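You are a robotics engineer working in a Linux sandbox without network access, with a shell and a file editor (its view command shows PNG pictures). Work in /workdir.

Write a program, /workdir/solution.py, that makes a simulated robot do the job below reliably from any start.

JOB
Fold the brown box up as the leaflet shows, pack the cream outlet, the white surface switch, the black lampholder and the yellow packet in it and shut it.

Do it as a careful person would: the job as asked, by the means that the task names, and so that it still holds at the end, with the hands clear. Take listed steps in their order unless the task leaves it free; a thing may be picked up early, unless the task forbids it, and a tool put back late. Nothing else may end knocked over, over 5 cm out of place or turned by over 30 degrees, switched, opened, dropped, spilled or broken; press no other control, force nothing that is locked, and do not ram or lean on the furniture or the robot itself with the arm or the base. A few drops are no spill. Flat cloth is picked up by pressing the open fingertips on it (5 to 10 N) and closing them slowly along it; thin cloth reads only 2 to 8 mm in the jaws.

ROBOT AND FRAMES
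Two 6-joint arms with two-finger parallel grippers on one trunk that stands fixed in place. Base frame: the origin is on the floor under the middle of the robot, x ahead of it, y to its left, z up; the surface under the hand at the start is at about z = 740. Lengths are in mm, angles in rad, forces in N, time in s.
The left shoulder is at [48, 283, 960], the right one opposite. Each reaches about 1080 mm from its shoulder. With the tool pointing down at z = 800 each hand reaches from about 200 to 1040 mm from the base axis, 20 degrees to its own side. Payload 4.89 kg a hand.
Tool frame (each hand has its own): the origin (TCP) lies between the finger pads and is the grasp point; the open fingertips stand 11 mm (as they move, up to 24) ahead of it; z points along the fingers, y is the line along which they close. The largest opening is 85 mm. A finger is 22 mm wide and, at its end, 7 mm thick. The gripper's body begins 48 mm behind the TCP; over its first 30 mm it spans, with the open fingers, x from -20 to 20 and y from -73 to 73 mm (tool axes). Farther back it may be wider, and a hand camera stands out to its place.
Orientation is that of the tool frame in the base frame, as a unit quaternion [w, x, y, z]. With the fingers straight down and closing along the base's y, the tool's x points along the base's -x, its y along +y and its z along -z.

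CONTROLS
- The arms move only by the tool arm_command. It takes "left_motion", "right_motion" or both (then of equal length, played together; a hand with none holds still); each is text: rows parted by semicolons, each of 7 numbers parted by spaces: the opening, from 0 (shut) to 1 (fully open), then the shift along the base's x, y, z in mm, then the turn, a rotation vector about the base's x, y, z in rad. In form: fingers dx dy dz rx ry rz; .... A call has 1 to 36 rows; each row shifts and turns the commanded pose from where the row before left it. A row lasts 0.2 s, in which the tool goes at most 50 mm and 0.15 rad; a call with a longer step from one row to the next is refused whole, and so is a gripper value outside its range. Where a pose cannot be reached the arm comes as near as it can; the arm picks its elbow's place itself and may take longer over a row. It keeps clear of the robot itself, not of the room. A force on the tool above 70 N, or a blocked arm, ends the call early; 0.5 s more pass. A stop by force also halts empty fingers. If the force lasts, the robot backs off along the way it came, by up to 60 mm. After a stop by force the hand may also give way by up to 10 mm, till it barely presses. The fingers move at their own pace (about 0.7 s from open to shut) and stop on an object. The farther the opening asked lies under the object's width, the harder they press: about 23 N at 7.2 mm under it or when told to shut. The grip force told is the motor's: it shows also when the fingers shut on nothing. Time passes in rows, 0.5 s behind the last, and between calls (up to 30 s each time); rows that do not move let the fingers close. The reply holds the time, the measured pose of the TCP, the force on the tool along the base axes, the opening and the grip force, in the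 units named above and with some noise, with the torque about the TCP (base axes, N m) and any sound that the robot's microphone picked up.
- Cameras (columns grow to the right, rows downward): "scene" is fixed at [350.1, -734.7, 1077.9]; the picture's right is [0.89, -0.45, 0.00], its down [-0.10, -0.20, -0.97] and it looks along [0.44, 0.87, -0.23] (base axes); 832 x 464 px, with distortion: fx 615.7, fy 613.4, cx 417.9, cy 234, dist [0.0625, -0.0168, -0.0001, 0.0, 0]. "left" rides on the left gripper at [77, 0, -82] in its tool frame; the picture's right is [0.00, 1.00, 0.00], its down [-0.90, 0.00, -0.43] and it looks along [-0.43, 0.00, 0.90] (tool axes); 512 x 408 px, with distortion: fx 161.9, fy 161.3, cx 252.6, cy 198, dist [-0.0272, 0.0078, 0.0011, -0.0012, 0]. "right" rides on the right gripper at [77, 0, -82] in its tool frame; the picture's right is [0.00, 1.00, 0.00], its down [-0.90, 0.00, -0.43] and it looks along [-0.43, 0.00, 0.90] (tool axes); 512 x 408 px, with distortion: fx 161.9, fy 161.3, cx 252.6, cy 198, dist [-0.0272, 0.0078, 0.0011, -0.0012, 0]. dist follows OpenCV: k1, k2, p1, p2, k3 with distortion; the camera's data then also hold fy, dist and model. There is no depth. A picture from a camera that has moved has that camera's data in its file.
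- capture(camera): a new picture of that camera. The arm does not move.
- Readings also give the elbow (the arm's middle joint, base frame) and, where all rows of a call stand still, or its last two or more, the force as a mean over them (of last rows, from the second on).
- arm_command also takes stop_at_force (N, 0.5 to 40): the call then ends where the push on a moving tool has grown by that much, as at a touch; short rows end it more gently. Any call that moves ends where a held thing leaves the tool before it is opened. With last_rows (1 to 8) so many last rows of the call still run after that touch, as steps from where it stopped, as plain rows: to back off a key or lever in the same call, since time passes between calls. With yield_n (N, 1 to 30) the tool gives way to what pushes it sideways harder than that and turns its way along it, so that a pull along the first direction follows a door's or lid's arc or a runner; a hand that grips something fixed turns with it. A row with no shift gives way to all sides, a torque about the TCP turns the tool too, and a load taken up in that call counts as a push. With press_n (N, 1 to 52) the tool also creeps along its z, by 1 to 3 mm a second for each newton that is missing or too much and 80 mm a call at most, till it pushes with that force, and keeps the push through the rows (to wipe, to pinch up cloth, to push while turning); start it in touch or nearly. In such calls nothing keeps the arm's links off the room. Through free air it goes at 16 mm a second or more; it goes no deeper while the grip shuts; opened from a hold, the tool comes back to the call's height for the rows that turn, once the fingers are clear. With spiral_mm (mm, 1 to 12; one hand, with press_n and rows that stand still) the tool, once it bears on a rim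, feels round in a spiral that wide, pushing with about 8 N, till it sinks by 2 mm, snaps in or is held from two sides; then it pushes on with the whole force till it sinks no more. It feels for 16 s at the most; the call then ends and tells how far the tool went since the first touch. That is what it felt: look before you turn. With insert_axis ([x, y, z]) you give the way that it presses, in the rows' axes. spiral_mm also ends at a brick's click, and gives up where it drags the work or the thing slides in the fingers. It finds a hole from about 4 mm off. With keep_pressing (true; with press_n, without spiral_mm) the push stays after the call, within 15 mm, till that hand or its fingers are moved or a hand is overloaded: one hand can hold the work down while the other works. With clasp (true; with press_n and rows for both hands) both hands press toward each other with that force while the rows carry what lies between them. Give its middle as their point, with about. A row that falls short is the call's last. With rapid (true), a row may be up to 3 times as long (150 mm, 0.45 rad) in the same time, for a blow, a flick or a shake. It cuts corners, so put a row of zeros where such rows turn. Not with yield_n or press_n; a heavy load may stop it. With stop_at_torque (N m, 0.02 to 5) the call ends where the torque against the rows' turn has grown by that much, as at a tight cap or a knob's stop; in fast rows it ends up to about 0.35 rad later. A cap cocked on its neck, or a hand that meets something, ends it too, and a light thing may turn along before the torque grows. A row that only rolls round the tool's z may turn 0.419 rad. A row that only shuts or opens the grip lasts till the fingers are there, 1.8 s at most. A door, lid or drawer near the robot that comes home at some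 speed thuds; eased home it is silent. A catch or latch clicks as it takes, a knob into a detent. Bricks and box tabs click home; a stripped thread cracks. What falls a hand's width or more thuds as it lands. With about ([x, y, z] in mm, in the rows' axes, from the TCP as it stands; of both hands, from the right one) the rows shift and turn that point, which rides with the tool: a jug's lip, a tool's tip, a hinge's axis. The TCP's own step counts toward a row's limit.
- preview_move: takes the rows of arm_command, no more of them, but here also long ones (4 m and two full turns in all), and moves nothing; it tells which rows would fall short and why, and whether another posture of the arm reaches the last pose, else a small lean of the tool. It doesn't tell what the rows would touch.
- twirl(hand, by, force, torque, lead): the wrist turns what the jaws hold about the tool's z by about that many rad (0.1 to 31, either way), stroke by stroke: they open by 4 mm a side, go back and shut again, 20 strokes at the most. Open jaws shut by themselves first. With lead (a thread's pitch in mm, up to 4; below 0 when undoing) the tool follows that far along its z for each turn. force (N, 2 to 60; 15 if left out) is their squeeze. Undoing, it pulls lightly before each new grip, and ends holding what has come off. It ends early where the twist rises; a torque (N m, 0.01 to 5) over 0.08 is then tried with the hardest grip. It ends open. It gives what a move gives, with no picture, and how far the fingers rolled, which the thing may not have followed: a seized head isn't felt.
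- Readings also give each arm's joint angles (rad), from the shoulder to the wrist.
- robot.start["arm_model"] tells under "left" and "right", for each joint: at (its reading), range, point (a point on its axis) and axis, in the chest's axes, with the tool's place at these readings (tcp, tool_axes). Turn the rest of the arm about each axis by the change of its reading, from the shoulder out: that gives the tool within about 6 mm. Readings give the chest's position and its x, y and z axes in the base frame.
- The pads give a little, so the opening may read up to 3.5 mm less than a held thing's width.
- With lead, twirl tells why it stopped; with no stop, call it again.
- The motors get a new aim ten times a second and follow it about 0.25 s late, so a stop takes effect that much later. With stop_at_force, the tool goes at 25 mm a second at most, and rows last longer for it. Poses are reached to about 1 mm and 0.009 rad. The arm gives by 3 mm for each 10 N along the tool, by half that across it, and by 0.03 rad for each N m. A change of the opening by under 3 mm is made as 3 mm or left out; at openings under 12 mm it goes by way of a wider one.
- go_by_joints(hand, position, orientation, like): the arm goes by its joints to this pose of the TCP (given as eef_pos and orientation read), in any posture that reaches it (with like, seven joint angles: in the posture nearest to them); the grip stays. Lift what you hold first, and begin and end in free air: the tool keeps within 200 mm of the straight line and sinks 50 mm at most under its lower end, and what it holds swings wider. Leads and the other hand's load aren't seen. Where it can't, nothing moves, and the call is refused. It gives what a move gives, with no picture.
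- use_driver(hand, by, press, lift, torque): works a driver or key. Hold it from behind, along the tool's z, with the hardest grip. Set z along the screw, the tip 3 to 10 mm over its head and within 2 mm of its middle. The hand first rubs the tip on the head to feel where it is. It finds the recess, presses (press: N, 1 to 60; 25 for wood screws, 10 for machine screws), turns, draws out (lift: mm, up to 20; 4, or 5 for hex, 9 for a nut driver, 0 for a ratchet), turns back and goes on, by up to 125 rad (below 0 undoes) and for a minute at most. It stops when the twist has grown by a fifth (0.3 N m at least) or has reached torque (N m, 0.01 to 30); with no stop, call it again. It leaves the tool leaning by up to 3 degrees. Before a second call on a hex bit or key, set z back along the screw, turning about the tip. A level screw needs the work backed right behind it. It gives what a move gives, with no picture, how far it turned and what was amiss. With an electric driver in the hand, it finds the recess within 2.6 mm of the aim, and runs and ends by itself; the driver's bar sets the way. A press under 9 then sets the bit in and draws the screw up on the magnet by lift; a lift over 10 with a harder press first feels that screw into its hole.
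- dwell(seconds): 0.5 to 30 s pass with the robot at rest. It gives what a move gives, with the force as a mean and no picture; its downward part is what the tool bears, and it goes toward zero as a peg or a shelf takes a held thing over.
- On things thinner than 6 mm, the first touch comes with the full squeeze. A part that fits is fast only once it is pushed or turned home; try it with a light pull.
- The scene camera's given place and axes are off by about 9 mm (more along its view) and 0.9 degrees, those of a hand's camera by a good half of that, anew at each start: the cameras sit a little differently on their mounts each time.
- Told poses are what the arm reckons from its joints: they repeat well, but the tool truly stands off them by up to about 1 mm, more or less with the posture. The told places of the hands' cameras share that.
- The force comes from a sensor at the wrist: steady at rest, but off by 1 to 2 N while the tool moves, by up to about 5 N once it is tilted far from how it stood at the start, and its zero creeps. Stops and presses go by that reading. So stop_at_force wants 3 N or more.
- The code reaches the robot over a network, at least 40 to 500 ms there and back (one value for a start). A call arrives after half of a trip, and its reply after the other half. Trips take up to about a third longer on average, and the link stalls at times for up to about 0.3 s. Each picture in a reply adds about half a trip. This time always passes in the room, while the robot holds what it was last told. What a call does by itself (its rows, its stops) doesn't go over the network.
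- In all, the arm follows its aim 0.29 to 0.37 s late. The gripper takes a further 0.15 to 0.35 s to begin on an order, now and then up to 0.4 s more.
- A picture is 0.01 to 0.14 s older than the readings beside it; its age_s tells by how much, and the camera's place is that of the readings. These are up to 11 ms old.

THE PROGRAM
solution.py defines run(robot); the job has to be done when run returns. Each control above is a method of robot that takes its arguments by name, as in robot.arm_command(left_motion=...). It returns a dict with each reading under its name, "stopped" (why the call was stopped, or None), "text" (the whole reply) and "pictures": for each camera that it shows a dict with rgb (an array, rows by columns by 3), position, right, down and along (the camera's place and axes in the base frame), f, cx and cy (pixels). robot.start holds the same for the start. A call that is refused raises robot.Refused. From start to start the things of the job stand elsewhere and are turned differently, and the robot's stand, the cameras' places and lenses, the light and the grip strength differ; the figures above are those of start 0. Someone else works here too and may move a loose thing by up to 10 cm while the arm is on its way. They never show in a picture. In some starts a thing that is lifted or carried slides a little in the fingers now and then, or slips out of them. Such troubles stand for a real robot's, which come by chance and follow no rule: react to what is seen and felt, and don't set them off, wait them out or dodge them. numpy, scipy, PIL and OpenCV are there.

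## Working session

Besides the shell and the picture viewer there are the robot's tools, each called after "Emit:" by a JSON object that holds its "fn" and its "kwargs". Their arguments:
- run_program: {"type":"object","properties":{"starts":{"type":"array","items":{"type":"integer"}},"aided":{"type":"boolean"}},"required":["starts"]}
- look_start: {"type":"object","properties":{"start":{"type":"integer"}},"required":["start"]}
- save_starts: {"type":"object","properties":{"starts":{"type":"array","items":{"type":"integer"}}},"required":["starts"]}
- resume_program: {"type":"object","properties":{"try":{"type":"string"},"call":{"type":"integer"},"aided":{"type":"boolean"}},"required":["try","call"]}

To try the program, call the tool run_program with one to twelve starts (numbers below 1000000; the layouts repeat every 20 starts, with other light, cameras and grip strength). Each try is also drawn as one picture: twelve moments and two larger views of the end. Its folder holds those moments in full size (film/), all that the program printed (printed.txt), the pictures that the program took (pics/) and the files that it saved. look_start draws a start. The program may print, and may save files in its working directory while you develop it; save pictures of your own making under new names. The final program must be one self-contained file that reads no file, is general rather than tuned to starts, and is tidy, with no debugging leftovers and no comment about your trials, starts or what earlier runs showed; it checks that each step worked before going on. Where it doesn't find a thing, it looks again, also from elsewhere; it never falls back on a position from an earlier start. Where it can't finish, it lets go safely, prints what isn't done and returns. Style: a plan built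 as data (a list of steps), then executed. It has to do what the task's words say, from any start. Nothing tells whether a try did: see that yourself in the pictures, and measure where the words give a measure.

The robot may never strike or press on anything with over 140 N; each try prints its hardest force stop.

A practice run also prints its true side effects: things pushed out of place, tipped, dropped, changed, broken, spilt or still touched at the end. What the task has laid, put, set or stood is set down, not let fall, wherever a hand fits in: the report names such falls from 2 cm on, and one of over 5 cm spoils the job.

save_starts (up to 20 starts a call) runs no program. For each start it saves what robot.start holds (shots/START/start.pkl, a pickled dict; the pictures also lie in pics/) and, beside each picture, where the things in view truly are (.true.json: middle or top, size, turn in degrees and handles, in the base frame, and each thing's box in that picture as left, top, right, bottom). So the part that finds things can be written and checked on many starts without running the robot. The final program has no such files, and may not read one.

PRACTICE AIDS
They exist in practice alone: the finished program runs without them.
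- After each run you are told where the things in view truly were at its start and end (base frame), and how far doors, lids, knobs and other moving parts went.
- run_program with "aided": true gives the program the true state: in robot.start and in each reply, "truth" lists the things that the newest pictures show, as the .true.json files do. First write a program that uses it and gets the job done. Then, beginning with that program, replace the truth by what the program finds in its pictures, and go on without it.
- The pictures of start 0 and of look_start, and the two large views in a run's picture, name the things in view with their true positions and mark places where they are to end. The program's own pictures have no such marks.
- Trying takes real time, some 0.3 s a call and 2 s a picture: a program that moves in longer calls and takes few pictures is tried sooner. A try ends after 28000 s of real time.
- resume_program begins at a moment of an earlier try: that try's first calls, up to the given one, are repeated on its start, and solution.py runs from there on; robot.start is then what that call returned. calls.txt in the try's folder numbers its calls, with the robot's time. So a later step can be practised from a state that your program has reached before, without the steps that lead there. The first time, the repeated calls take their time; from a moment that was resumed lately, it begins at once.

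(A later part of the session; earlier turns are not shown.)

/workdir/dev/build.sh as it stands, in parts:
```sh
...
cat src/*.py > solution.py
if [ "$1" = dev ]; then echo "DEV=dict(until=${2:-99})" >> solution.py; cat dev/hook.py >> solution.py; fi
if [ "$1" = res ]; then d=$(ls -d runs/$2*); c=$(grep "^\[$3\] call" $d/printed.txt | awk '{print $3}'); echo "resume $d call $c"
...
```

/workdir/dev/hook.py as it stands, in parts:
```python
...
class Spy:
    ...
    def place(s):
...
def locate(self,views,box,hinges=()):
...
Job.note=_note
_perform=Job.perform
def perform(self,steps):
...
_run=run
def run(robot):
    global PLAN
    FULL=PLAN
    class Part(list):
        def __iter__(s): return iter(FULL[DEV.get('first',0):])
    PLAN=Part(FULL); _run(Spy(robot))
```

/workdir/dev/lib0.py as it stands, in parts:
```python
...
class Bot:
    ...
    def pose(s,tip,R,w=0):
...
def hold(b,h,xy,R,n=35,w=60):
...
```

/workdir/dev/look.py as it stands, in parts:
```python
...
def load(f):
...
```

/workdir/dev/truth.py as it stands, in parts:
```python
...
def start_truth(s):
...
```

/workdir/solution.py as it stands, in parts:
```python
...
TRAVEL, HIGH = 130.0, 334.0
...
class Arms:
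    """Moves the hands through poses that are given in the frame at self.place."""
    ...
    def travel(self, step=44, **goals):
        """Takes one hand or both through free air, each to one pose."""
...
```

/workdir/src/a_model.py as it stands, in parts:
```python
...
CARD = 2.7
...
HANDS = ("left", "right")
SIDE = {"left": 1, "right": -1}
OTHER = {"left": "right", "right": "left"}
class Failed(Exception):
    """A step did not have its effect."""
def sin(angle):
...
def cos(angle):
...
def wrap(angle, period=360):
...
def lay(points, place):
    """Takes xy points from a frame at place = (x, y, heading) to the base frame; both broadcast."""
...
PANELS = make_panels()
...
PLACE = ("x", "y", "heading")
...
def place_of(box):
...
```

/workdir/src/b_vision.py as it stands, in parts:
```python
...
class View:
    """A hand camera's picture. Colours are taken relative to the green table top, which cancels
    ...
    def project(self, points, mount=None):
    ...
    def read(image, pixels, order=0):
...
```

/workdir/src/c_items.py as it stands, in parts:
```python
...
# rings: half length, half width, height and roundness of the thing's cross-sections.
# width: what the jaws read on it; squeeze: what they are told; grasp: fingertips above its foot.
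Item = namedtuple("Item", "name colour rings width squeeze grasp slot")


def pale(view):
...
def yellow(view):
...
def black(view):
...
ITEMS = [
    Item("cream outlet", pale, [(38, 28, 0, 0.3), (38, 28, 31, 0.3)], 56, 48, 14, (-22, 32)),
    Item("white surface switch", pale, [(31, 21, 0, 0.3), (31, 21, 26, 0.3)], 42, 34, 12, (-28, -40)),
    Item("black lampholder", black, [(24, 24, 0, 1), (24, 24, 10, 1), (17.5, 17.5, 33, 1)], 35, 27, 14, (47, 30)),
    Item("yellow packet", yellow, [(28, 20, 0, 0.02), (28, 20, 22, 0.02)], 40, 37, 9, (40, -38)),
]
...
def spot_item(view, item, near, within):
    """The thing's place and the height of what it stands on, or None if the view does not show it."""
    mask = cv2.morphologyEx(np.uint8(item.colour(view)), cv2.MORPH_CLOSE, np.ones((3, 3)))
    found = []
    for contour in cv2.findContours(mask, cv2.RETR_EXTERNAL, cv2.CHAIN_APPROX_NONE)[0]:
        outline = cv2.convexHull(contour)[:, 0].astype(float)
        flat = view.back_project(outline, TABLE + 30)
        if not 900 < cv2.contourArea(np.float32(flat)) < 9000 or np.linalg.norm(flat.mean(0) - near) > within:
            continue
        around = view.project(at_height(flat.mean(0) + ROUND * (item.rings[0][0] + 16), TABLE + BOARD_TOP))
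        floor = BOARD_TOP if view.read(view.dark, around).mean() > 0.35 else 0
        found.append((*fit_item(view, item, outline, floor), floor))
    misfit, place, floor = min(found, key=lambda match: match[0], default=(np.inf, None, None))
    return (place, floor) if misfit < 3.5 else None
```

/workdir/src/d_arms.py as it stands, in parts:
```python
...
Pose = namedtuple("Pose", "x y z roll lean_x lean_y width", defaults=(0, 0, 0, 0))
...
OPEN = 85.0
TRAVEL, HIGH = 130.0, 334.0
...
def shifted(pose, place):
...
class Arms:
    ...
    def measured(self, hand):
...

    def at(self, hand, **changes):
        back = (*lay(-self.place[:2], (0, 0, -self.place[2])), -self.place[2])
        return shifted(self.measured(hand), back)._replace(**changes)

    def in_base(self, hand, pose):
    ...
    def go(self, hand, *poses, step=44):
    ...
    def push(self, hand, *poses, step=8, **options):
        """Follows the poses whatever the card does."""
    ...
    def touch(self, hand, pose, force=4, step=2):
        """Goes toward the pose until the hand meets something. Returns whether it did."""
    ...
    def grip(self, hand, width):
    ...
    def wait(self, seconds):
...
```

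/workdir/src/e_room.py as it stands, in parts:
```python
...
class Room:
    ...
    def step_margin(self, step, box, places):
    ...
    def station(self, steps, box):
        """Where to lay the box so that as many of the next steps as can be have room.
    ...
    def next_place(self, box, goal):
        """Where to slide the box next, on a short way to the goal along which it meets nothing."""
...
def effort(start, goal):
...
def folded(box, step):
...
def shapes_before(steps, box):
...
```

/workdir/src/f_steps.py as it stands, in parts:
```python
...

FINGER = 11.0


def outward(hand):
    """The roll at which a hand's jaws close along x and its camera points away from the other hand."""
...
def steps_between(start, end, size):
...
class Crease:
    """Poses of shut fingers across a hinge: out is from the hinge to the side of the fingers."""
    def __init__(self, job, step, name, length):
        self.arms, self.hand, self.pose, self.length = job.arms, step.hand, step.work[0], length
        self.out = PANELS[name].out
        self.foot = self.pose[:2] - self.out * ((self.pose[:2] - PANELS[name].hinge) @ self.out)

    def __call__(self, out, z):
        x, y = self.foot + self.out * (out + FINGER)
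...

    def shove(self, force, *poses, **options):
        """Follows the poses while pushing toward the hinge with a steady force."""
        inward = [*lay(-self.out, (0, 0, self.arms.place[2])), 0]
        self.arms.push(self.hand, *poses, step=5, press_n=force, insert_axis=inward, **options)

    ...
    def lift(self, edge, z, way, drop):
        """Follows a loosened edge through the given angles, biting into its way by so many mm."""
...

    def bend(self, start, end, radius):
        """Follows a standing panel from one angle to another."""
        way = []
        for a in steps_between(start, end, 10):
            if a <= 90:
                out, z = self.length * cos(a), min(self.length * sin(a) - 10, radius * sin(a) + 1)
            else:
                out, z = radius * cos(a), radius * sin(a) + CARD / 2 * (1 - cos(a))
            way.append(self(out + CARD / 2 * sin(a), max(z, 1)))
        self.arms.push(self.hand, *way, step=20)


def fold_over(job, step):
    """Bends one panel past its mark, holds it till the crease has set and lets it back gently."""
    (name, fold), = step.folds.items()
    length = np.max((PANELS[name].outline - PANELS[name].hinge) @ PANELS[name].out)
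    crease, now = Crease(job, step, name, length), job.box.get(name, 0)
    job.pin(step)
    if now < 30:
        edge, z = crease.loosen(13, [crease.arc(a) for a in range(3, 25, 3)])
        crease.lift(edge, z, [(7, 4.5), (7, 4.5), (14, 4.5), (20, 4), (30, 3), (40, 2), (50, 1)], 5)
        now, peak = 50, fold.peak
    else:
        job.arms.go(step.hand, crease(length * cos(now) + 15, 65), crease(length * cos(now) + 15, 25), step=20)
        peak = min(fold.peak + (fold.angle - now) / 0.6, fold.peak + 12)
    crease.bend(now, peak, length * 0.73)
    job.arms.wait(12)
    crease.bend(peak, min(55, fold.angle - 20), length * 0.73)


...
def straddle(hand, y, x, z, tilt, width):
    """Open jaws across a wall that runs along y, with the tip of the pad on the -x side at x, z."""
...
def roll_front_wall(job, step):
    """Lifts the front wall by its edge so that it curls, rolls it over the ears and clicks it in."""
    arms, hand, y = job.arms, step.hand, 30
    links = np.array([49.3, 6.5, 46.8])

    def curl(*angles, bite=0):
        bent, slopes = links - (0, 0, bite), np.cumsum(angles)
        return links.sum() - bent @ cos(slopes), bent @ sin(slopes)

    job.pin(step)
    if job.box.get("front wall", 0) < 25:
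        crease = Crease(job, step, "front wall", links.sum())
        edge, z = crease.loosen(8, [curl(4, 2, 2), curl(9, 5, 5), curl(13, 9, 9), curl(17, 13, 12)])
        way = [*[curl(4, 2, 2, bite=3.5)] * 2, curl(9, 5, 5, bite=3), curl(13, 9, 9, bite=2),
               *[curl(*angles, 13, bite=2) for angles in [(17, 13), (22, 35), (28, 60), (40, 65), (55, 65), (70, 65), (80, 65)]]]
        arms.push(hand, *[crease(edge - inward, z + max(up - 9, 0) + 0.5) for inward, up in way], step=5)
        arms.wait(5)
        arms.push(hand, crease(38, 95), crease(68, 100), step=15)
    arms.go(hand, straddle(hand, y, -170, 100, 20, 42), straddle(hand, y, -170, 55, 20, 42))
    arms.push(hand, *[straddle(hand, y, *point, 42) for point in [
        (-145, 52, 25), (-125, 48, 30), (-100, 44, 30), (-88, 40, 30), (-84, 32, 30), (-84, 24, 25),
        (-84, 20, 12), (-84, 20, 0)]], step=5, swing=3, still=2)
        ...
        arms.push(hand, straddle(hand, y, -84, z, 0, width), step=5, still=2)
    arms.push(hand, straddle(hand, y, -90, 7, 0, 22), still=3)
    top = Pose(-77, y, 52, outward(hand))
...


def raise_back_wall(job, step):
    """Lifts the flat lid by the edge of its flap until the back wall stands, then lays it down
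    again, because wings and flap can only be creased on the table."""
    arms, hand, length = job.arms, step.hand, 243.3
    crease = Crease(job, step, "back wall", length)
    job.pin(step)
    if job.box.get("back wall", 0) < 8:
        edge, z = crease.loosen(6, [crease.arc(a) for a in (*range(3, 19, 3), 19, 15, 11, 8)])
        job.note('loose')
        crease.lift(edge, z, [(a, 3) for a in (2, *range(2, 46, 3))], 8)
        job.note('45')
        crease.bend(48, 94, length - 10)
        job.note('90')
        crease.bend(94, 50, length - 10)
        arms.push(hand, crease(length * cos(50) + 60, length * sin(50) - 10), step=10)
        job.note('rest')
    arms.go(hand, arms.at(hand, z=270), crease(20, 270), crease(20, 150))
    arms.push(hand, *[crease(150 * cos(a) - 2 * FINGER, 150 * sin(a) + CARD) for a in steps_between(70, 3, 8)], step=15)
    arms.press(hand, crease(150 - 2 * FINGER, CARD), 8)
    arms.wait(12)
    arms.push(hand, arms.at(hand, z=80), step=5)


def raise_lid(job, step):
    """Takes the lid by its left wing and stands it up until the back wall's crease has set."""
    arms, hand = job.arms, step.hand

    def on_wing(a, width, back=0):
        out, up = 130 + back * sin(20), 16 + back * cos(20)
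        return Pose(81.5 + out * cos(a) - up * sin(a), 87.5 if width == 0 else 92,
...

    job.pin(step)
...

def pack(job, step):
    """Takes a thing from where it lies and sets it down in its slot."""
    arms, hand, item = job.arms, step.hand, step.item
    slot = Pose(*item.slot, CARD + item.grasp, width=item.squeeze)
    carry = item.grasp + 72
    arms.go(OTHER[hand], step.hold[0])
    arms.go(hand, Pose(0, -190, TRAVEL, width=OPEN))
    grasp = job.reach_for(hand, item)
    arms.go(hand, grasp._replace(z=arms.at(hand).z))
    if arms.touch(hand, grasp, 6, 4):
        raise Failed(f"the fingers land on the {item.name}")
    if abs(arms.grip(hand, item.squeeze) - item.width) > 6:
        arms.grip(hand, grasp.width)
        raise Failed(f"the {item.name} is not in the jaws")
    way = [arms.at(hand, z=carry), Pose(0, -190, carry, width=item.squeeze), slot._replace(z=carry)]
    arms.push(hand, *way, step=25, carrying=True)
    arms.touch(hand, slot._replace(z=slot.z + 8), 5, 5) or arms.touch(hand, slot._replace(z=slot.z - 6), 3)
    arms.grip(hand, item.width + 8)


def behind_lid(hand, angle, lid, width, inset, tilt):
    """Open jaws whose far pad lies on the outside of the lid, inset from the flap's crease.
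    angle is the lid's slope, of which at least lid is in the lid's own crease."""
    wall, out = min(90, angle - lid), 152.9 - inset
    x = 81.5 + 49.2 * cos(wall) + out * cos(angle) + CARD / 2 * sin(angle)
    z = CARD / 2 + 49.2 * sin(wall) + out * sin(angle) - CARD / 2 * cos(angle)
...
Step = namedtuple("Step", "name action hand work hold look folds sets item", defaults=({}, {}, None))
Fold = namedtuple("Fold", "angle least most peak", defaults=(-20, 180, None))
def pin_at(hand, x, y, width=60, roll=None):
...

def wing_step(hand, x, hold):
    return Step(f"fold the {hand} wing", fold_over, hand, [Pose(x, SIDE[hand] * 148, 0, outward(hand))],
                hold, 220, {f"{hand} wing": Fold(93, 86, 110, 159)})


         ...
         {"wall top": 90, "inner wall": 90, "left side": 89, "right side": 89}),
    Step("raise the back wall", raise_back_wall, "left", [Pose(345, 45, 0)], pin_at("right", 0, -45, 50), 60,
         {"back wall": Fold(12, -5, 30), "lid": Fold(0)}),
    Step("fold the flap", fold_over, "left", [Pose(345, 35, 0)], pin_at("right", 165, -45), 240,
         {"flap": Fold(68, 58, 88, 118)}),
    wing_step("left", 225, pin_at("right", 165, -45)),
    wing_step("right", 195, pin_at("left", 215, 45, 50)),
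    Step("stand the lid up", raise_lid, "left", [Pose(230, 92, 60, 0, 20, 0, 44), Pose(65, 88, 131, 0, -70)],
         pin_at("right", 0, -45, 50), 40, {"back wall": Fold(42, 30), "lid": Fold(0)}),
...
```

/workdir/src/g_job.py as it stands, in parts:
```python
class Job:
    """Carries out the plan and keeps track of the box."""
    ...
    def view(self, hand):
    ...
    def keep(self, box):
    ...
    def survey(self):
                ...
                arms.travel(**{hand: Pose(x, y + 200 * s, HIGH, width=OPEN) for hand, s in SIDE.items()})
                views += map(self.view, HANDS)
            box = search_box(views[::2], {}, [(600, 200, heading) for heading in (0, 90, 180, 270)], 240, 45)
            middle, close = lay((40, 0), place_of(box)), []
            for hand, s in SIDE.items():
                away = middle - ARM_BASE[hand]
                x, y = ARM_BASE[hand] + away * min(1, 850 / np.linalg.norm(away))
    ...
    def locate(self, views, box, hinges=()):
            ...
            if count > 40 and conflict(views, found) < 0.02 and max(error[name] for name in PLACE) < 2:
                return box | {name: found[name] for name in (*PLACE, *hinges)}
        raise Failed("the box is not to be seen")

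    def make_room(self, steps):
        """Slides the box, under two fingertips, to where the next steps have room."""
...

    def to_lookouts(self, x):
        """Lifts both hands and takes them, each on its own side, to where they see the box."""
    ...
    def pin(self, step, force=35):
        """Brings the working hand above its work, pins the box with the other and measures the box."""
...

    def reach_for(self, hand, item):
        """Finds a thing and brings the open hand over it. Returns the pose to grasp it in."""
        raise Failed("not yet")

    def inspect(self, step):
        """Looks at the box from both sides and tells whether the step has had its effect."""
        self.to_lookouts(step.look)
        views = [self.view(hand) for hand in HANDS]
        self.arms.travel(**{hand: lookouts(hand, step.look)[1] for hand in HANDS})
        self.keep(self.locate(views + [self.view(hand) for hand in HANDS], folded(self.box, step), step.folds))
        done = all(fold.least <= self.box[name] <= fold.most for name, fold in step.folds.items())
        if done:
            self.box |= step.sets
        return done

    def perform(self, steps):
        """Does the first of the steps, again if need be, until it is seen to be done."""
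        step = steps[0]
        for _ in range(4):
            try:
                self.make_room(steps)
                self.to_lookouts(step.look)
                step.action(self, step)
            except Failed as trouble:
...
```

```bash
cd /workdir && cp -r src my/src_v043 && python - <<'EOF'
import re
p='src/f_steps.py'; s=open(p).read()
a=s.index('    def shove(self'); b=s.index('    def bend(self')
s=s[:a]+'''    def catch(self, angle, bite):
        """Sets the fingers down beside the edge of a panel that rests at this angle, and feels for it."""
        arms, hand = self.arms, self.hand
        out, z = self.length * cos(angle), max(self.length * sin(angle) - 10, -5)
        arms.go(hand, self(out + 9, z + 70))
        if arms.touch(hand, self(out + 9, z + 14), 8, 5):
            raise Failed("something lies beside the edge")
        arms.push(hand, self(out + 9, z), step=3, still=2)
        self.z = self.now()[1] - 0.5
        arms.push(hand, self(out + 9, self.z), self(out - bite, self.z), step=3, still=4)
        self.edge = self.now()[0]

    def arc(self, start, end):
        return [(self.length * (cos(start) - cos(a)), self.length * (sin(a) - sin(start)))
                for a in steps_between(start, end, 5)]

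    def along(self, way, bite):
        return [self(self.edge - bite - inward, self.z + up) for inward, up in way]

    def drag(self, way, bite, still=0):
        """Takes the edge along by friction, through points (in, up) from where it rests. The fingers
        aim bite mm into the card, and the arm's give makes the force. Returns whether it is still there."""
        poses = self.along(way, bite)
        self.arms.push(self.hand, poses[0], step=3, still=3)
        self.arms.push(self.hand, *poses[1:], step=5, still=still)
        return self.now()[0] - (self.edge - way[-1][0]) > -0.7 * bite

    def loosen(self, way, bite):
        """Only the very fingertips get hold of a flat edge. This raises it a little and eases it
        back, after which it rests high enough for a firm hold."""
        back = way[:len(way) // 3:-1]
        for _ in range(3):
            held = self.drag(way, bite, still=10)
            self.arms.push(self.hand, *self.along(back, 0.6 * bite), *self.along([(0, back[-1][1]), (0, 0)], -5), step=5)
            if held:
                return

'''+s[b:]
s=s.replace('''        self.foot = self.pose[:2] - self.out * ((self.pose[:2] - PANELS[name].hinge) @ self.out)
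''','''        self.foot = self.pose[:2] - self.out * ((self.pose[:2] - PANELS[name].hinge) @ self.out)
        self.edge, self.z = length, 0
''')
s=s.replace('''        edge, z = crease.loosen(13, [crease.arc(a) for a in range(3, 25, 3)])
        crease.lift(edge, z, [(7, 4.5), (7, 4.5), (14, 4.5), (20, 4), (30, 3), (40, 2), (50, 1)], 5)
''','''        crease.catch(now, 5)
        if now < 12:
            crease.loosen(crease.arc(0, 21), 7.5)
        crease.drag(crease.arc(max(now, 6), 50), 5.5)
''')
a=s.index('    def curl(*angles'); b=s.index('    arms.push(hand, straddle(hand, y, -90, 7, 0, 22), still=3)')
s=s[:a]+'''    def curl(shapes, rest=0):
        slopes = np.cumsum(shapes, 1)
        return list(zip(links.sum() - cos(slopes) @ links, np.maximum(sin(slopes) @ links - rest, 0)))

    job.pin(step)
    if job.box.get("front wall", 0) < 15:
        crease = Crease(job, step, "front wall", links.sum())
        start = [(0, 0, 0), (4, 2, 2), (9, 5, 5), (13, 9, 9), (17, 13, 12)]
        crease.catch(0, 3.5)
        crease.loosen(curl(start), 3.5)
        crease.z = max(crease.z, -0.5)
        crease.drag(curl(start + [(22, 35, 13), (28, 60, 13), (40, 65, 13), (55, 65, 13), (74, 65, 13)], 8), 3)
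        arms.wait(5)
        arms.push(hand, crease(38, 95), crease(68, 100), step=15)
    arms.go(hand, straddle(hand, y, -170, 100, 20, 42), straddle(hand, y, -170, 55, 20, 42))
    arms.push(hand, *[straddle(hand, y, *point, 42) for point in [
        (-145, 52, 25), (-125, 48, 30), (-100, 44, 30), (-88, 40, 30), (-84, 32, 30), (-84, 24, 25)]],
        step=5, swing=3, still=2)
    for z, tilt, width in [(22, 16, 37), (21, 7, 31), (20, 0, 26), (7, 0, 29), (7, 0, 24), (7, 0, 18), (7, 0, 12), (7, 0, 6)]:
        arms.push(hand, straddle(hand, y, -84, z, tilt, width), step=5, swing=3, still=2)
'''+s[b:]
a=s.index('def raise_back_wall'); b=s.index('def raise_lid')
s=s[:a]+'''def raise_back_wall(job, step):
    """Lifts the flat lid by the edge of its flap until the back wall stands."""
    crease, now = Crease(job, step, "back wall", 243.3), job.box.get("back wall", 0)
    job.pin(step)
    crease.catch(now, 4)
    if now < 5:
        crease.loosen(crease.arc(0, 28), 4.5)
    crease.drag(crease.arc(max(now, 2), 46), 4)
    crease.bend(48, 94, crease.length - 10)
    job.arms.wait(2)
    crease.bend(94, 45, crease.length - 10)
    job.arms.push(step.hand, crease(235, 162), step=10)
    job.arms.go(step.hand, crease(235, 230), crease(0, 230))


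def lay_lid_down(job, step):
    """Presses the lid back on to the table, where its flap and wings can be creased."""
    arms, hand = job.arms, step.hand
    crease = Crease(job, step, "back wall", 150)
    job.pin(step)
    way = [crease(150 * cos(a) - 2 * FINGER, 150 * sin(a) + CARD) for a in steps_between(70, 5, 8)]
    arms.go(hand, way[0])
    arms.push(hand, *way, step=15)
    arms.push(hand, crease(150 - 2 * FINGER, CARD - 2), step=3)
    arms.wait(12)
    arms.push(hand, arms.at(hand, z=70), step=5)


'''+s[b:]
s=s.replace('''    Step("raise the back wall", raise_back_wall, "left", [Pose(345, 45, 0)], pin_at("right", 0, -45, 50), 60,
         {"back wall": Fold(12, -5, 30), "lid": Fold(0)}),
''','''    Step("raise the back wall", raise_back_wall, "left", [Pose(345, 20, 0)], pin_at("right", 0, -45, 50), 40,
         {"back wall": Fold(35, 22), "lid": Fold(0)}),
    Step("lay the lid down", lay_lid_down, "left", [Pose(130, 60, 0, -90), Pose(230, 60, 0, -90)],
         pin_at("right", 0, -45, 50), 40, {"back wall": Fold(8, -5, 20), "lid": Fold(0)}),
''')
s=s.replace('''    wing_step("left", 225, pin_at("right", 165, -45)),
    wing_step("right", 195, pin_at("left", 215, 45, 50)),
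''','''    wing_step("left"),
    wing_step("right"),
''')
s=s.replace('''def wing_step(hand, x, hold):
    return Step(f"fold the {hand} wing", fold_over, hand, [Pose(x, SIDE[hand] * 148, 0, outward(hand))],
                hold, 220, {f"{hand} wing": Fold(93, 86, 110, 159)})
''','''def wing_step(hand):
    s = SIDE[hand]
    return Step(f"fold the {hand} wing", fold_over, hand, [Pose(205, s * 148, 0, outward(hand))],
                pin_at(OTHER[hand], 195, -s * 55, 50), 220, {f"{hand} wing": Fold(93, 86, 110, 159)})
''')
open(p,'w').write(s)
EOF
python dev/t5.py
```

```text
0 (470.0, 760.0) [719. 238.  -8.]: 32 27 |2:[589. 238.   0.] n5 legs1(18) 26 26 26 26 26 |7:[573. 222.   0.] n1 legs1(10) 10 |8:[589. 222. -10.] n1 legs1(10) 12 8 12 12 12 12 12 12 8s
1 (270.0, 610.0) [487.  47.  -2.]: |0:[469.  87.  -5.] n4 legs1(8) 26 26 26 26 |4:[525.  87.  -5.] n2 legs1(24) 24 24 |6:[389.  87.   0.] n4 legs2(-16) 26 21 26 26 |10:[477. 111. -15.] n6 legs1(35) 25 23 23 23 23 23 11s
2 (420, 710) [623. 174.   4.]: 3 3 3 3 |4:[539. 166.  -5.] n12 legs1(10) 19 19 19 19 19 19 19 19 19 19 19 19 3s
3 (470, 810) [683. 255. -16.]: |0:[597. 263.   5.] n7 legs1(-31) 27 27 27 27 27 27 27 |7:[589. 223.  -5.] n1 legs1(14) 11 |8:[573. 207.   0.] n1 legs1(-3) 4 7 7 10 10 10 10 10 9s
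4 (270.0, 660.0) [496. 105.  -3.]: 10 10 10 10 |4:[525. 129.  -5.] n2 legs1(13) 26 26 |6:[389. 137.   0.] n4 legs2(-10) 26 21 26 26 |10:[509. 177. -20.] n6 legs2(30) 30 25 25 25 25 25 8s
5 (370, 760) [547. 238.  -2.]: 13 13 13 13 |4:[497. 190.  10.] n5 legs1(14) 20 20 20 20 20 |9:[561. 278. -25.] n7 legs2(27) 13 21 13 13 13 13 13 5s
6 (320.0, 760.0) [572. 191.   7.]: 2 10 10 |3:[463. 175.  10.] n6 legs1(23) 8 10 36 32 19 15 |9:[455. 175.  25.] n2 legs1(10) 11 11 |11:[455. 175.   5.] n5 legs1(14) 26 26 26 26 26 7s
7 (320.0, 760.0) [503. 207.   9.]: |0:[511. 215.   0.] n4 legs1(3) 27 27 26 27 |4:[471. 175.  15.] n3 legs1(19) 20 21 20 4 12 |9:[447. 127.  10.] n7 legs1(20) 12 15 20 20 20 20 20 8s
8 (420, 660) [671. 130. -10.]: 7 7 |2:[539. 122.  -5.] n14 legs1(9) 19 16 19 19 19 17 19 19 19 19 19 19 19 19 3s
9 (420, 660) [683. 150. -30.]: |0:[531. 142.  -5.] n16 legs2(-28) 11 11 11 11 11 11 11 11 11 11 11 11 11 11 11 11 4s
10 (470, 760) [678. 210.   2.]: 14 24 24 6 |4:[597. 218.   5.] n3 legs1(15) 27 23 22 |7:[581. 186.   0.] n2 legs1(13) 13 11 |9:[581. 218.   0.] n7 legs1(17) 16 18 11 11 11 11 11 7s
11 (420.0, 760.0) [685. 244. 120.]: |0:[547. 196.   0.] n16 legs4(6) 34 34 34 29 23 34 34 22 28 34 26 33 33 33 33 33 4s
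12 (370, 610) [548.  36.  -1.]: |0:[489.  60.  -5.] n16 legs1(-1) 19 19 19 19 19 19 19 19 19 19 19 19 19 19 19 19 4s
13 (420, 810) [641. 284.  -7.]: 21 21 5 21 |4:[555. 244.  10.] n3 legs1(23) 25 28 22 |7:[539. 244.  -5.] n9 legs1(19) 17 17 17 17 19 19 19 19 19 5s
14 (270.0, 660.0) [462. 131. -12.]: 7 7 7 7 |4:[525. 139.  -5.] n2 legs2(5) 19 19 |6:[389.  99.   0.] n4 legs1(-19) 26 26 26 26 |10:[429.  51.  10.] n6 legs1(30) 22 17 17 17 17 17 7s
15 (470, 660) [674. 127. -27.]: |0:[573. 119.   0.] n16 legs2(-25) 10 10 10 10 10 10 10 10 10 10 10 10 10 10 10 10 4s
16 (270.0, 810.0) [526. 266.  -8.]: 6 7 |2:[461. 306. -10.] n2 legs1(12) 24 27 |4:[533. 226.  10.] n2 legs1(20) 19 28 |6:[389. 282.   0.] n4 legs2(-8) 19 21 26 26 |10:[549. 234.   0.] n1 legs1(40) 29 |11:[493. 250.   0.] n5 legs1(12) 14 14 14 14 14 12s
17 (370, 760) [594. 176.  13.]: 12 14 14 |3:[505. 192.  10.] n4 legs1(12) 28 24 28 23 |7:[489. 240.   0.] n3 legs1(26) 21 26 26 |10:[537. 232. -10.] n6 legs1(31) 27 24 24 24 24 24 7s
18 (370, 710) [560. 146.  -5.]: 0 0 0 0 |4:[497. 130.   5.] n12 legs1(7) 27 27 27 27 27 27 27 24 24 24 24 24 3s
19 (420.0, 710.0) [603. 178. 108.]: |0:[539. 162.  -5.] n16 legs3(4) 19 19 19 19 19 19 19 19 19 19 19 19 19 19 19 19 4s
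```

```bash
cd /workdir && python - <<'EOF'
p='src/f_steps.py'; s=open(p).read()
s=s.replace('''[Pose(345, 20, 0)], pin_at("right", 0, -45, 50), 40,''','''[Pose(345, 52, 0)], pin_at("right", 0, -50, 50), 40,''')
s=s.replace('''[Pose(130, 60, 0, -90), Pose(230, 60, 0, -90)],
         pin_at("right", 0, -45, 50), 40,''','''[Pose(122, 55, 144), Pose(220, 55, CARD)],
         pin_at("right", 0, -50, 50), 40,''')
a=s.index('def pack(job'); b=s.index('def behind_lid')
s=s[:a]+'''def pack(job, step):
    """Takes a thing from where it lies and sets it down in its slot."""
    arms, hand, item = job.arms, step.hand, step.item
    above = Pose(*item.slot, item.grasp + 70, width=item.squeeze)
    arms.go(OTHER[hand], step.hold[0])
    arms.go(hand, BESIDE._replace(z=TRAVEL, width=OPEN))
    grasp = job.reach_for(hand, item)
    arms.go(hand, grasp._replace(z=arms.at(hand).z))
    if arms.touch(hand, grasp, 6, 5):
        raise Failed(f"the fingers land on the {item.name}")
    if abs(arms.grip(hand, item.squeeze) - item.width) > 6:
        arms.grip(hand, grasp.width)
        raise Failed(f"the {item.name} is not in the jaws")
    try:
        arms.push(hand, arms.at(hand, z=above.z), step=15, carrying=True)
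        arms.push(hand, above, step=25, still=1, carrying=True)
        if job.follow_box():
            arms.push(hand, above, step=25, still=1, carrying=True)
    finally:
        if not arms.touch(hand, arms.at(hand, z=item.grasp + 11), 5, 5):
            arms.touch(hand, arms.at(hand, z=item.grasp - 4), 3)
        arms.grip(hand, item.width + 8)


'''+s[b:]
s=s.replace("FINGER = 11.0\n","FINGER = 11.0\nBESIDE = Pose(0, -190, TRAVEL)\n")
s=s.replace("arms.go(hand, BESIDE._replace(z=TRAVEL, width=OPEN))","arms.go(hand, Pose(0, -190, TRAVEL, width=OPEN))").replace("BESIDE = Pose(0, -190, TRAVEL)\n","")
open(p,'w').write(s)

p='src/d_arms.py'; s=open(p).read()
s=s.replace('''    def at(self, hand, **changes):
        back = (*lay(-self.place[:2], (0, 0, -self.place[2])), -self.place[2])
        return shifted(self.measured(hand), back)._replace(**changes)
''','''    def from_base(self, pose):
        return shifted(pose, (*lay(-self.place[:2], (0, 0, -self.place[2])), -self.place[2]))

    def at(self, hand, **changes):
        return self.from_base(self.measured(hand))._replace(**changes)
''')
open(p,'w').write(s)

p='src/g_job.py'; s=open(p).read()
a=s.index('    def make_room'); b=s.index('    def to_lookouts')
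s=s[:a]+'''    def follow_box(self):
        """Looks whether the box is still in its place. Returns True if it has been moved."""
        box = self.locate([self.view(hand) for hand in HANDS], self.box)
        moved = effort(place_of(box), self.arms.place) > 8
        if moved:
            self.keep(box)
        return moved

    def slide(self, goal):
        """Slides the box under two fingertips. They can only turn it while it moves, so they stir."""
        arms, start = self.arms, self.arms.place
        arms.go("left", Pose(0, 0, TRAVEL, width=OPEN), Pose(0, 0, 65, width=OPEN))
        arms.touch("left", Pose(0, 0, 12, width=OPEN), 8, 5)
        shift, swing = lay(goal[:2] - start[:2], (0, 0, -start[2])), goal[2] - start[2]
        rounds = np.ceil(max(abs(swing) - np.linalg.norm(shift) / 10, 0) / 5)
        way = []
        for t in np.linspace(0, 1, 2 + 10 * int(rounds)):
            radius = 9 * min(1, 3 * rounds * t, 3 * rounds * (1 - t))
            x, y = 1.08 * t * shift + lay((radius, 0), (0, 0, 360 * rounds * t))
            way.append(Pose(x, y, CARD - 4, 1.08 * t * swing, width=OPEN))
        arms.push("left", way[0], step=3, still=1)
        arms.push("left", *way[1:], step=10, swing=1.2, still=1)
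        arms.go("left", arms.at("left", z=TRAVEL))
        self.keep(self.box | dict(zip(PLACE, goal)))
        arms.go("left", Pose(40, 0, 170, width=OPEN))
        self.keep(self.locate([self.view("left")], self.box))

    def make_room(self, steps):
        """Slides the box to where the next steps have room, unless the first one has room as it is."""
        arms, room = self.arms, self.room
        if room.step_margin(steps[0], self.box, arms.place) > -1:
            return
        goal, served = room.station(steps, self.box)
        arms.go("right", arms.from_base(Pose(min(goal[0], self.box["x"]), min(goal[1], self.box["y"]) - 280, 230)))
        for _ in range(10):
            self.slide(room.next_place(self.box, goal))
            shapes = shapes_before(served, self.box)
            margin = min(room.step_margin(step, box, arms.place) for step, box in zip(served, shapes))
            if margin > 3 or effort(arms.place, goal) < 6:
                return
        if room.step_margin(steps[0], self.box, arms.place) < -10:
            raise Failed("the box does not slide to where there is room")

'''+s[b:]
a=s.index('    def reach_for'); b=s.index('    def inspect')
s=s[:a]+'''    def reach_for(self, hand, item):
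        """Finds a thing and brings the open hand over it, till it is seen to lie where the hand
        came for. Returns the pose to grasp it in."""
        arms, board = self.arms, self.board[:2]
        middle = (board + arms.place[:2]) / 2
        for x, y, z in [(*board + (20, 0), 150), (*middle, 170), (*arms.place[:2], 170), (*board - (70, 80), 250)]:
            arms.go(hand, arms.at(hand, z=max(z, arms.at(hand).z)), arms.from_base(Pose(x, y, z, width=OPEN)))
            seen = spot_item(self.view(hand), item, (x, y), 260)
            for _ in range(4):
                if seen is None:
                    break
                aimed = seen
                arms.go(hand, *[arms.from_base(seen._replace(z=z, width=OPEN)) for z in (arms.at(hand).z, 80)])
                seen = spot_item(self.view(hand), item, aimed[:2], 130)
                if seen and np.linalg.norm(np.subtract(seen, aimed)[:2]) < 8:
                    return arms.from_base(seen._replace(roll=aimed.roll + wrap(seen.roll - aimed.roll, item.period)))
        raise Failed(f"the {item.name} is not to be seen")

'''+s[b:]
s=s.replace('''        self.keep(self.locate(views + [self.view(hand) for hand in HANDS], folded(self.box, step), step.folds))
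        done =''','''        views += map(self.view, HANDS)
        self.keep(self.locate(views, folded(self.box, step), step.folds))
        if step.item:
            return any(spot_item(view, step.item, lay(step.item.slot, self.arms.place), 18) for view in views)
        done =''')
s=s.replace('''                return box | {name: found[name] for name in (*PLACE, *hinges)}''','''                return box | {name: found[name] for name in box if name in (*PLACE, *hinges, "back wall", "lid")}''')
s=s.replace('''            try:
                self.make_room(steps)
                self.to_lookouts''','''            self.make_room(steps)
            try:
                self.to_lookouts''').replace("for _ in range(4):\n            self.make_room","for _ in range(5):\n            self.make_room")
open(p,'w').write(s)

p='src/c_items.py'; s=open(p).read()
s=s.replace('''# width: what the jaws read on it; squeeze: what they are told; grasp: fingertips above its foot.
Item = namedtuple("Item", "name colour rings width squeeze grasp slot")''','''# width: what the jaws read on it; squeeze: what they are told; grasp: fingertips above its foot.
# slot: its place in the box. period: the turn after which it looks the same.
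Item = namedtuple("Item", "name colour rings width squeeze grasp slot period", defaults=(180,))''')
s=s.replace("35, 27, 14, (47, 30)),","35, 27, 14, (47, 30), 1),")
s=s.replace('''    """The thing's place and the height of what it stands on, or None if the view does not show it."""''','''    """The pose, in the base frame, to grasp the thing in, or None if the view does not show it."""''')
s=s.replace('''    misfit, place, floor = min(found, key=lambda match: match[0], default=(np.inf, None, None))
    return (place, floor) if misfit < 3.5 else None''','''    misfit, (x, y, heading), floor = min(found, key=lambda match: match[0], default=(np.inf, (0, 0, 0), 0))
    if misfit < 3.5 and np.linalg.norm(np.subtract((x, y), near)) < within:
        return Pose(x, y, floor + item.grasp, wrap(heading, item.period), width=item.width + 16)
    return None''')
s=s.replace("np.linalg.norm(flat.mean(0) - near) > within:","np.linalg.norm(flat.mean(0) - near) > within + 30:")
open(p,'w').write(s)

p='dev/hook.py'; s=open(p).read()
s=s.replace('''_perform=Job.perform''','''_spot=spot_item
def spot_item(view,item,near,within):
    S=SPY[0]; r=_spot(view,item,near,within); t=S.T.get(item.name)
    pickle.dump(dict(view=(view.hand,view.picture,view.mount.copy()),item=item.name,near=np.array(near),within=within,truth={i.name:S.T.get(i.name) for i in ITEMS}),open(f'spot{S.n:04d}_{len(SPY)}.pkl','wb')); SPY.append(0)
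    o=f'  {S.n} spot {item.name[:5]} '+('none' if r is None else f'{np.array(r[:4])}')
    if r and t: o+=f" err {np.array([r.x-t['centre'][0],r.y-t['centre'][1],wrap(r.roll-t['yaw']-90,item.period)])}"
    print(o,file=S.log,flush=True); return r
SPY=[]
_perform=Job.perform''')
s=s.replace("PLAN=Part(FULL); _run(Spy(robot))","PLAN=Part(FULL); SPY.append(Spy(robot)); _run(SPY[0])")
open(p,'w').write(s)
EOF
cat dev/dry.py; cat dev/t4.py; ls shots | tr '\n' ' '
```

```text
"""Kinematic dry run of the plan on synthetic rooms: records both hands' poses at every row."""
import sys,pickle; sys.path.insert(0,'dev')
exec(open('dev/t5.py').read().split("if __name__")[0])
class Fake:
    Refused=KeyError
    def __init__(s):
        s.P={'left':[np.array([504,247,1077.]),DOWN.copy()],'right':[np.array([679,-240,1036.]),DOWN.copy()]}; s.w={h:85 for h in HANDS}; s.t=0; s.rec=[]; s.tag=None; s.start=s.reply(); s.n=0
    def reply(s):
        r={'stopped':None,'text':'','time_s':s.t}
        for h,(p,R) in s.P.items(): r[h+'_eef_pos']=p.copy(); r[h+'_orientation']=np.roll(Rotation.from_matrix(R).as_quat(),1); r[h+'_ft_force']=np.zeros(3); r[h+'_grip_width']=s.w[h]
        return r
    def arm_command(s,**k):
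        R={h:[np.array(r.split(),float) for r in k[h+'_motion'].split(';')] for h in HANDS if h+'_motion' in k}; s.n+=1; s.t+=0.7
        for rows in zip(*R.values()):
            for h,r in zip(R,rows):
                assert np.linalg.norm(r[1:4])<=50 and np.linalg.norm(r[4:])<=0.15 and 0<=r[0]<=1,r
                s.P[h]=[s.P[h][0]+r[1:4],Rotation.from_rotvec(r[4:]).as_matrix()@s.P[h][1]]; s.w[h]=r[0]*85
            s.t+=0.2; s.rec.append((s.tag,{h:(v[0].copy(),v[1].copy(),s.w[h]) for h,v in s.P.items()}))
        return s.reply()
    def dwell(s,seconds): s.t+=seconds; return s.reply()
def touch(self,hand,pose,force=4,step=2):
    if force>=6: self.push(hand,pose,step=step); return False
    a=np.array(self.at(hand)[:3]); d=np.array(pose[:3])-a; p=np.array(pose[:3])-d/np.linalg.norm(d)*6
    self.push(hand,pose._replace(x=p[0],y=p[1],z=p[2]),step=step); return True
Arms.touch=touch
Job.view=lambda s,h:None
def loc(self,views,box,hinges=()):
    if not hinges and 'goal' in G: box={**box,**dict(zip(PLACE,G.pop('goal')))}
    return dict(box)
Job.locate=loc; G={}
_np=Room.next_place
def nxt(self,b,g): G['goal']=_np(self,b,g); return G['goal']
Room.next_place=nxt
OUT={}
for s in map(int,sys.argv[1:]) if sys.argv[1:] else range(20):
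    F=Fake(); job=Job(F); job.room,box,xy=synth(s); job.keep(box); job.arms.travel(left=Pose(-200,300,HIGH),right=Pose(-200,-300,HIGH)) if abs(box['heading'])<40 else None
    T=[]
    for i,step in enumerate(PLAN):
        F.tag=i; t=F.t
        if step.item: continue
        job.perform(PLAN[i:]); T.append(int(F.t-t))
    print(s,T,int(F.t),F.n); OUT[s]=F.rec
pickle.dump(OUT,open('my/dry.pkl','wb'))
import sys,time,pickle,json,glob; sys.path.insert(0,'dev'); from truth import *
exec(''.join(open(f).read() for f in sorted(glob.glob('src/*.py'))))
np.set_printoptions(precision=1,suppress=True,linewidth=200)
ims=[]
for s in (2,9,11,16,17):
    V,o,B,T=pickle.load(open(f'runs/037_start{s}/views.pkl','rb'))
    T={**start_truth(s),**T}; M={h:np.zeros(7) for h in HANDS}; vs=[View(h,p,M[h]) for h,p in V]
    b=dict(x=o[0],y=o[1],heading=np.degrees(np.arctan2(B[1,0],B[0,0])))
    b,e,n=fit_box(vs,b,dict(x=20,y=20,heading=5),(14,9,4,2,2),True)
    t=time.time(); sc,bd=find_board(vs[1:4:2]); t1=time.time(); r=Room(vs,b,bd); t2=time.time()
    print(s,n,'board %.2f'%sc,bd,T['small black board']['centre'],T['small black board']['yaw'],'edge',r.edge,T.get('white face plate',{'centre':[320]})['centre'][0]-320,'%.1f %.1f'%(t1-t,t2-t1))
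    im=np.zeros((*r.SHAPE,3),np.uint8)+200; im[r.gaps['any']<0]=(0,120,255); im[r.gaps['tall']<0]=(80,80,80)
    L=T['card box leaflet']; c=lay(np.array([[1,1],[1,-1],[-1,-1],[-1,1]])*np.array(L['size'][:2])/2,(*L['centre'][:2],L['yaw']))
    cv2.polylines(im,[np.int32((c-r.CORNER)/4)[:,::-1]],True,(255,0,0))
    for p in rim_points(b): q=np.int32((lay(p[:2],place_of(b))-r.CORNER)/4); im[q[0],q[1]]=(0,0,0)
    ims.append(im[::-1,::-1])
    for it in ITEMS:
        print('   ',it.name,T[it.name]['centre'][:2],T[it.name]['yaw']+90,[ (f[0],f[1]) if f else None for f in (spot_item(v,it,bd[:2],250) for v in vs[1:4:2])])
ims.append(ims[0]*0)
cv2.imwrite('my/maps.png',cv2.resize(np.vstack([np.hstack(ims[:3]),np.hstack(ims[3:])]),None,fx=1.4,fy=1.4)[...,::-1])
0 1 10 11 12 13 14 15 16 17 18 19 2 3 4 5 6 7 8 9 
```

```bash
cd /workdir && cat dev/truth.py; cat > dev/t7.py <<'EOF'
import sys,time,pickle,json,glob; sys.path.insert(0,'dev'); from truth import *
exec(''.join(open(f).read() for f in sorted(glob.glob('src/*.py'))))
np.set_printoptions(precision=0,suppress=True,linewidth=200)
ims=[]
for s in range(20):
    st=pickle.load(open(f'shots/{s}/start.pkl','rb')); T=start_truth(s); v=View('right',st['pictures']['right'],np.zeros(7)); o=f'{s} '
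    C=np.mean([T[i.name]['centre'][:2] for i in ITEMS],0)
    for it in ITEMS:
        r=spot_item(v,it,C,260); t=T[it.name]
        o+=' | '+('none' if r is None else f"{np.array([r.x-t['centre'][0],r.y-t['centre'][1],wrap(r.roll-t['yaw']-90,it.period),r.z-it.grasp])}")
    print(o)
    px=v.project(np.array([*C,760.])).astype(int); rgb=v.picture['rgb']; m=np.zeros_like(rgb); m[pale(v)]=(255,255,255); m[yellow(v)]=(255,255,0); m[black(v)]=(255,0,0)
    pad=lambda a:np.pad(a,((60,60),(60,60),(0,0)))[px[1]:px[1]+120,px[0]:px[0]+120]
    ims.append(np.hstack([pad(rgb),pad(m)]))
cv2.imwrite('my/items.png',cv2.resize(np.vstack([np.hstack(ims[i:i+4]) for i in range(0,20,4)]),None,fx=1.6,fy=1.6)[...,::-1])
EOF
python dev/t7.py
```

```text
import json
def start_truth(s):
    T={}
    for c in ('left','right','scene'):
        T.update({t['name']:t for t in json.load(open(f'/workdir/shots/{s%20}/pics/000_{c}.true.json'))['things']})
    return T
0  | none | none | [-7. -4.  0. 10.] | [-7. -1. -0. 10.]
1  | none | none | [ 3. -9. -0. 10.] | [ 4. -5. -1. 10.]
2  | none | [ 2.  0. -0. 10.] | none | [ 1.  0. -0. 10.]
3  | none | [-79.  35.  10.  10.] | none | [ 1. -5. -2. 10.]
4  | none | none | none | [-11.   4.   2.  10.]
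5  | none | none | [-10.  -2.   0.  10.] | [-8.  2. -4. 10.]
6  | none | none | none | [-8.  3.  0. 10.]
7  | [-2. -3.  1. 10.] | [-4. -3. -4. 10.] | none | none
8  | none | none | none | [-3. -3.  3. 10.]
9  | none | none | [-6. -3.  0. 10.] | [-2.  1.  0. 10.]
10  | none | none | none | [ 3.  0. -4. 10.]
11  | none | none | none | [-1.  3.  2. 10.]
12  | [-4. -1.  1. 10.] | none | [-8. -7.  0. 10.] | [-2. -1.  1. 10.]
13  | none | [98. -5.  0. 10.] | none | [-2. -3.  1. 10.]
14  | none | none | none | [ 7. -1. -4. 10.]
15  | none | none | [ 3. -3. -0. 10.] | [ 1.  0.  1. 10.]
16  | none | none | [ 8. -3.  0. 10.] | [ 7. -0.  2. 10.]
17  | none | none | none | [-1. -4.  4. 10.]
18  | none | none | [ 5. -1.  0. 10.] | [ 2.  0. -0. 10.]
19  | none | none | none | [ 4.  4.  1. 10.]
```

View /workdir/my/items.png

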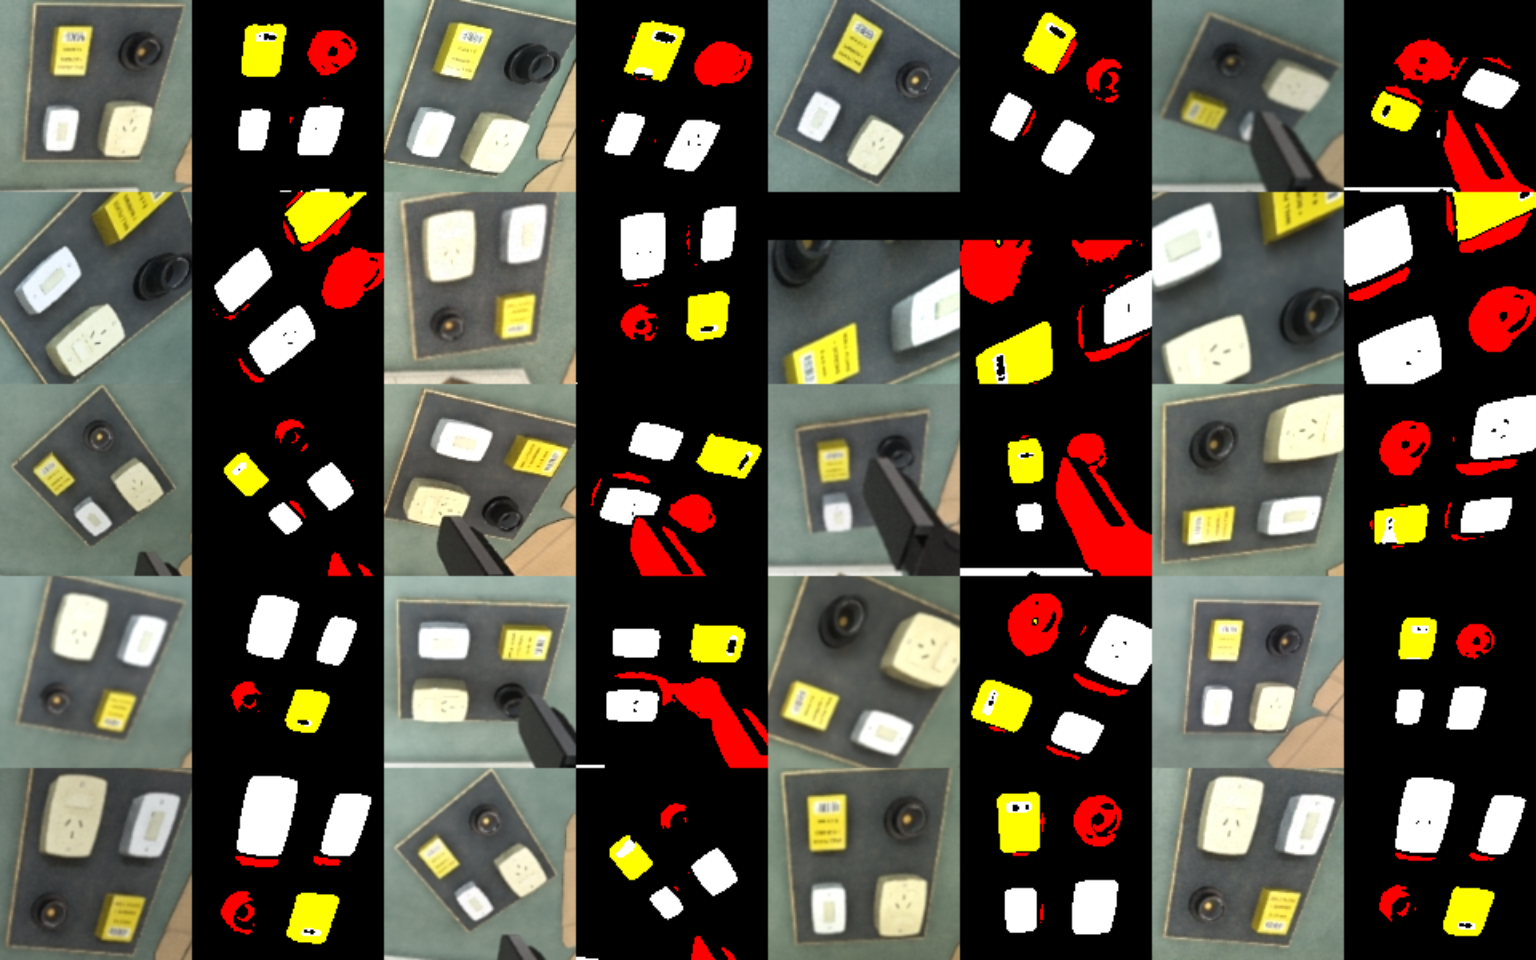

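```bash
cd /workdir && cat > dev/x2.py <<'EOF'

def run(robot):
    import pickle
    arms=Arms(robot); T={t['name']:t for t in robot.start['truth']}; out=[]
    arms.travel(**{h: arms.at(h, z=HIGH) for h in HANDS}); arms.go('left',Pose(500,350,HIGH,width=OPEN))
    arms.go('right',Pose(550,-130,HIGH,width=OPEN)); T.update({t['name']:t for t in robot.capture(camera='right')['truth']})
    C=np.mean([T[i.name]['centre'][:2] for i in ITEMS],0)
    arms.go('right',Pose(C[0]+20,C[1],150,width=OPEN)); out.append((None,robot.capture(camera='right')['pictures']['right']))
    for it in ITEMS:
        t=T[it.name]; arms.go('right',Pose(*t['centre'][:2],80,wrap(t['yaw']+90,it.period),width=OPEN)); out.append((it.name,robot.capture(camera='right')['pictures']['right']))
    pickle.dump((out,T),open('items.pkl','wb'))
EOF
dev/build.sh && cat dev/x2.py >> solution.py
```

```text
(no output)
```

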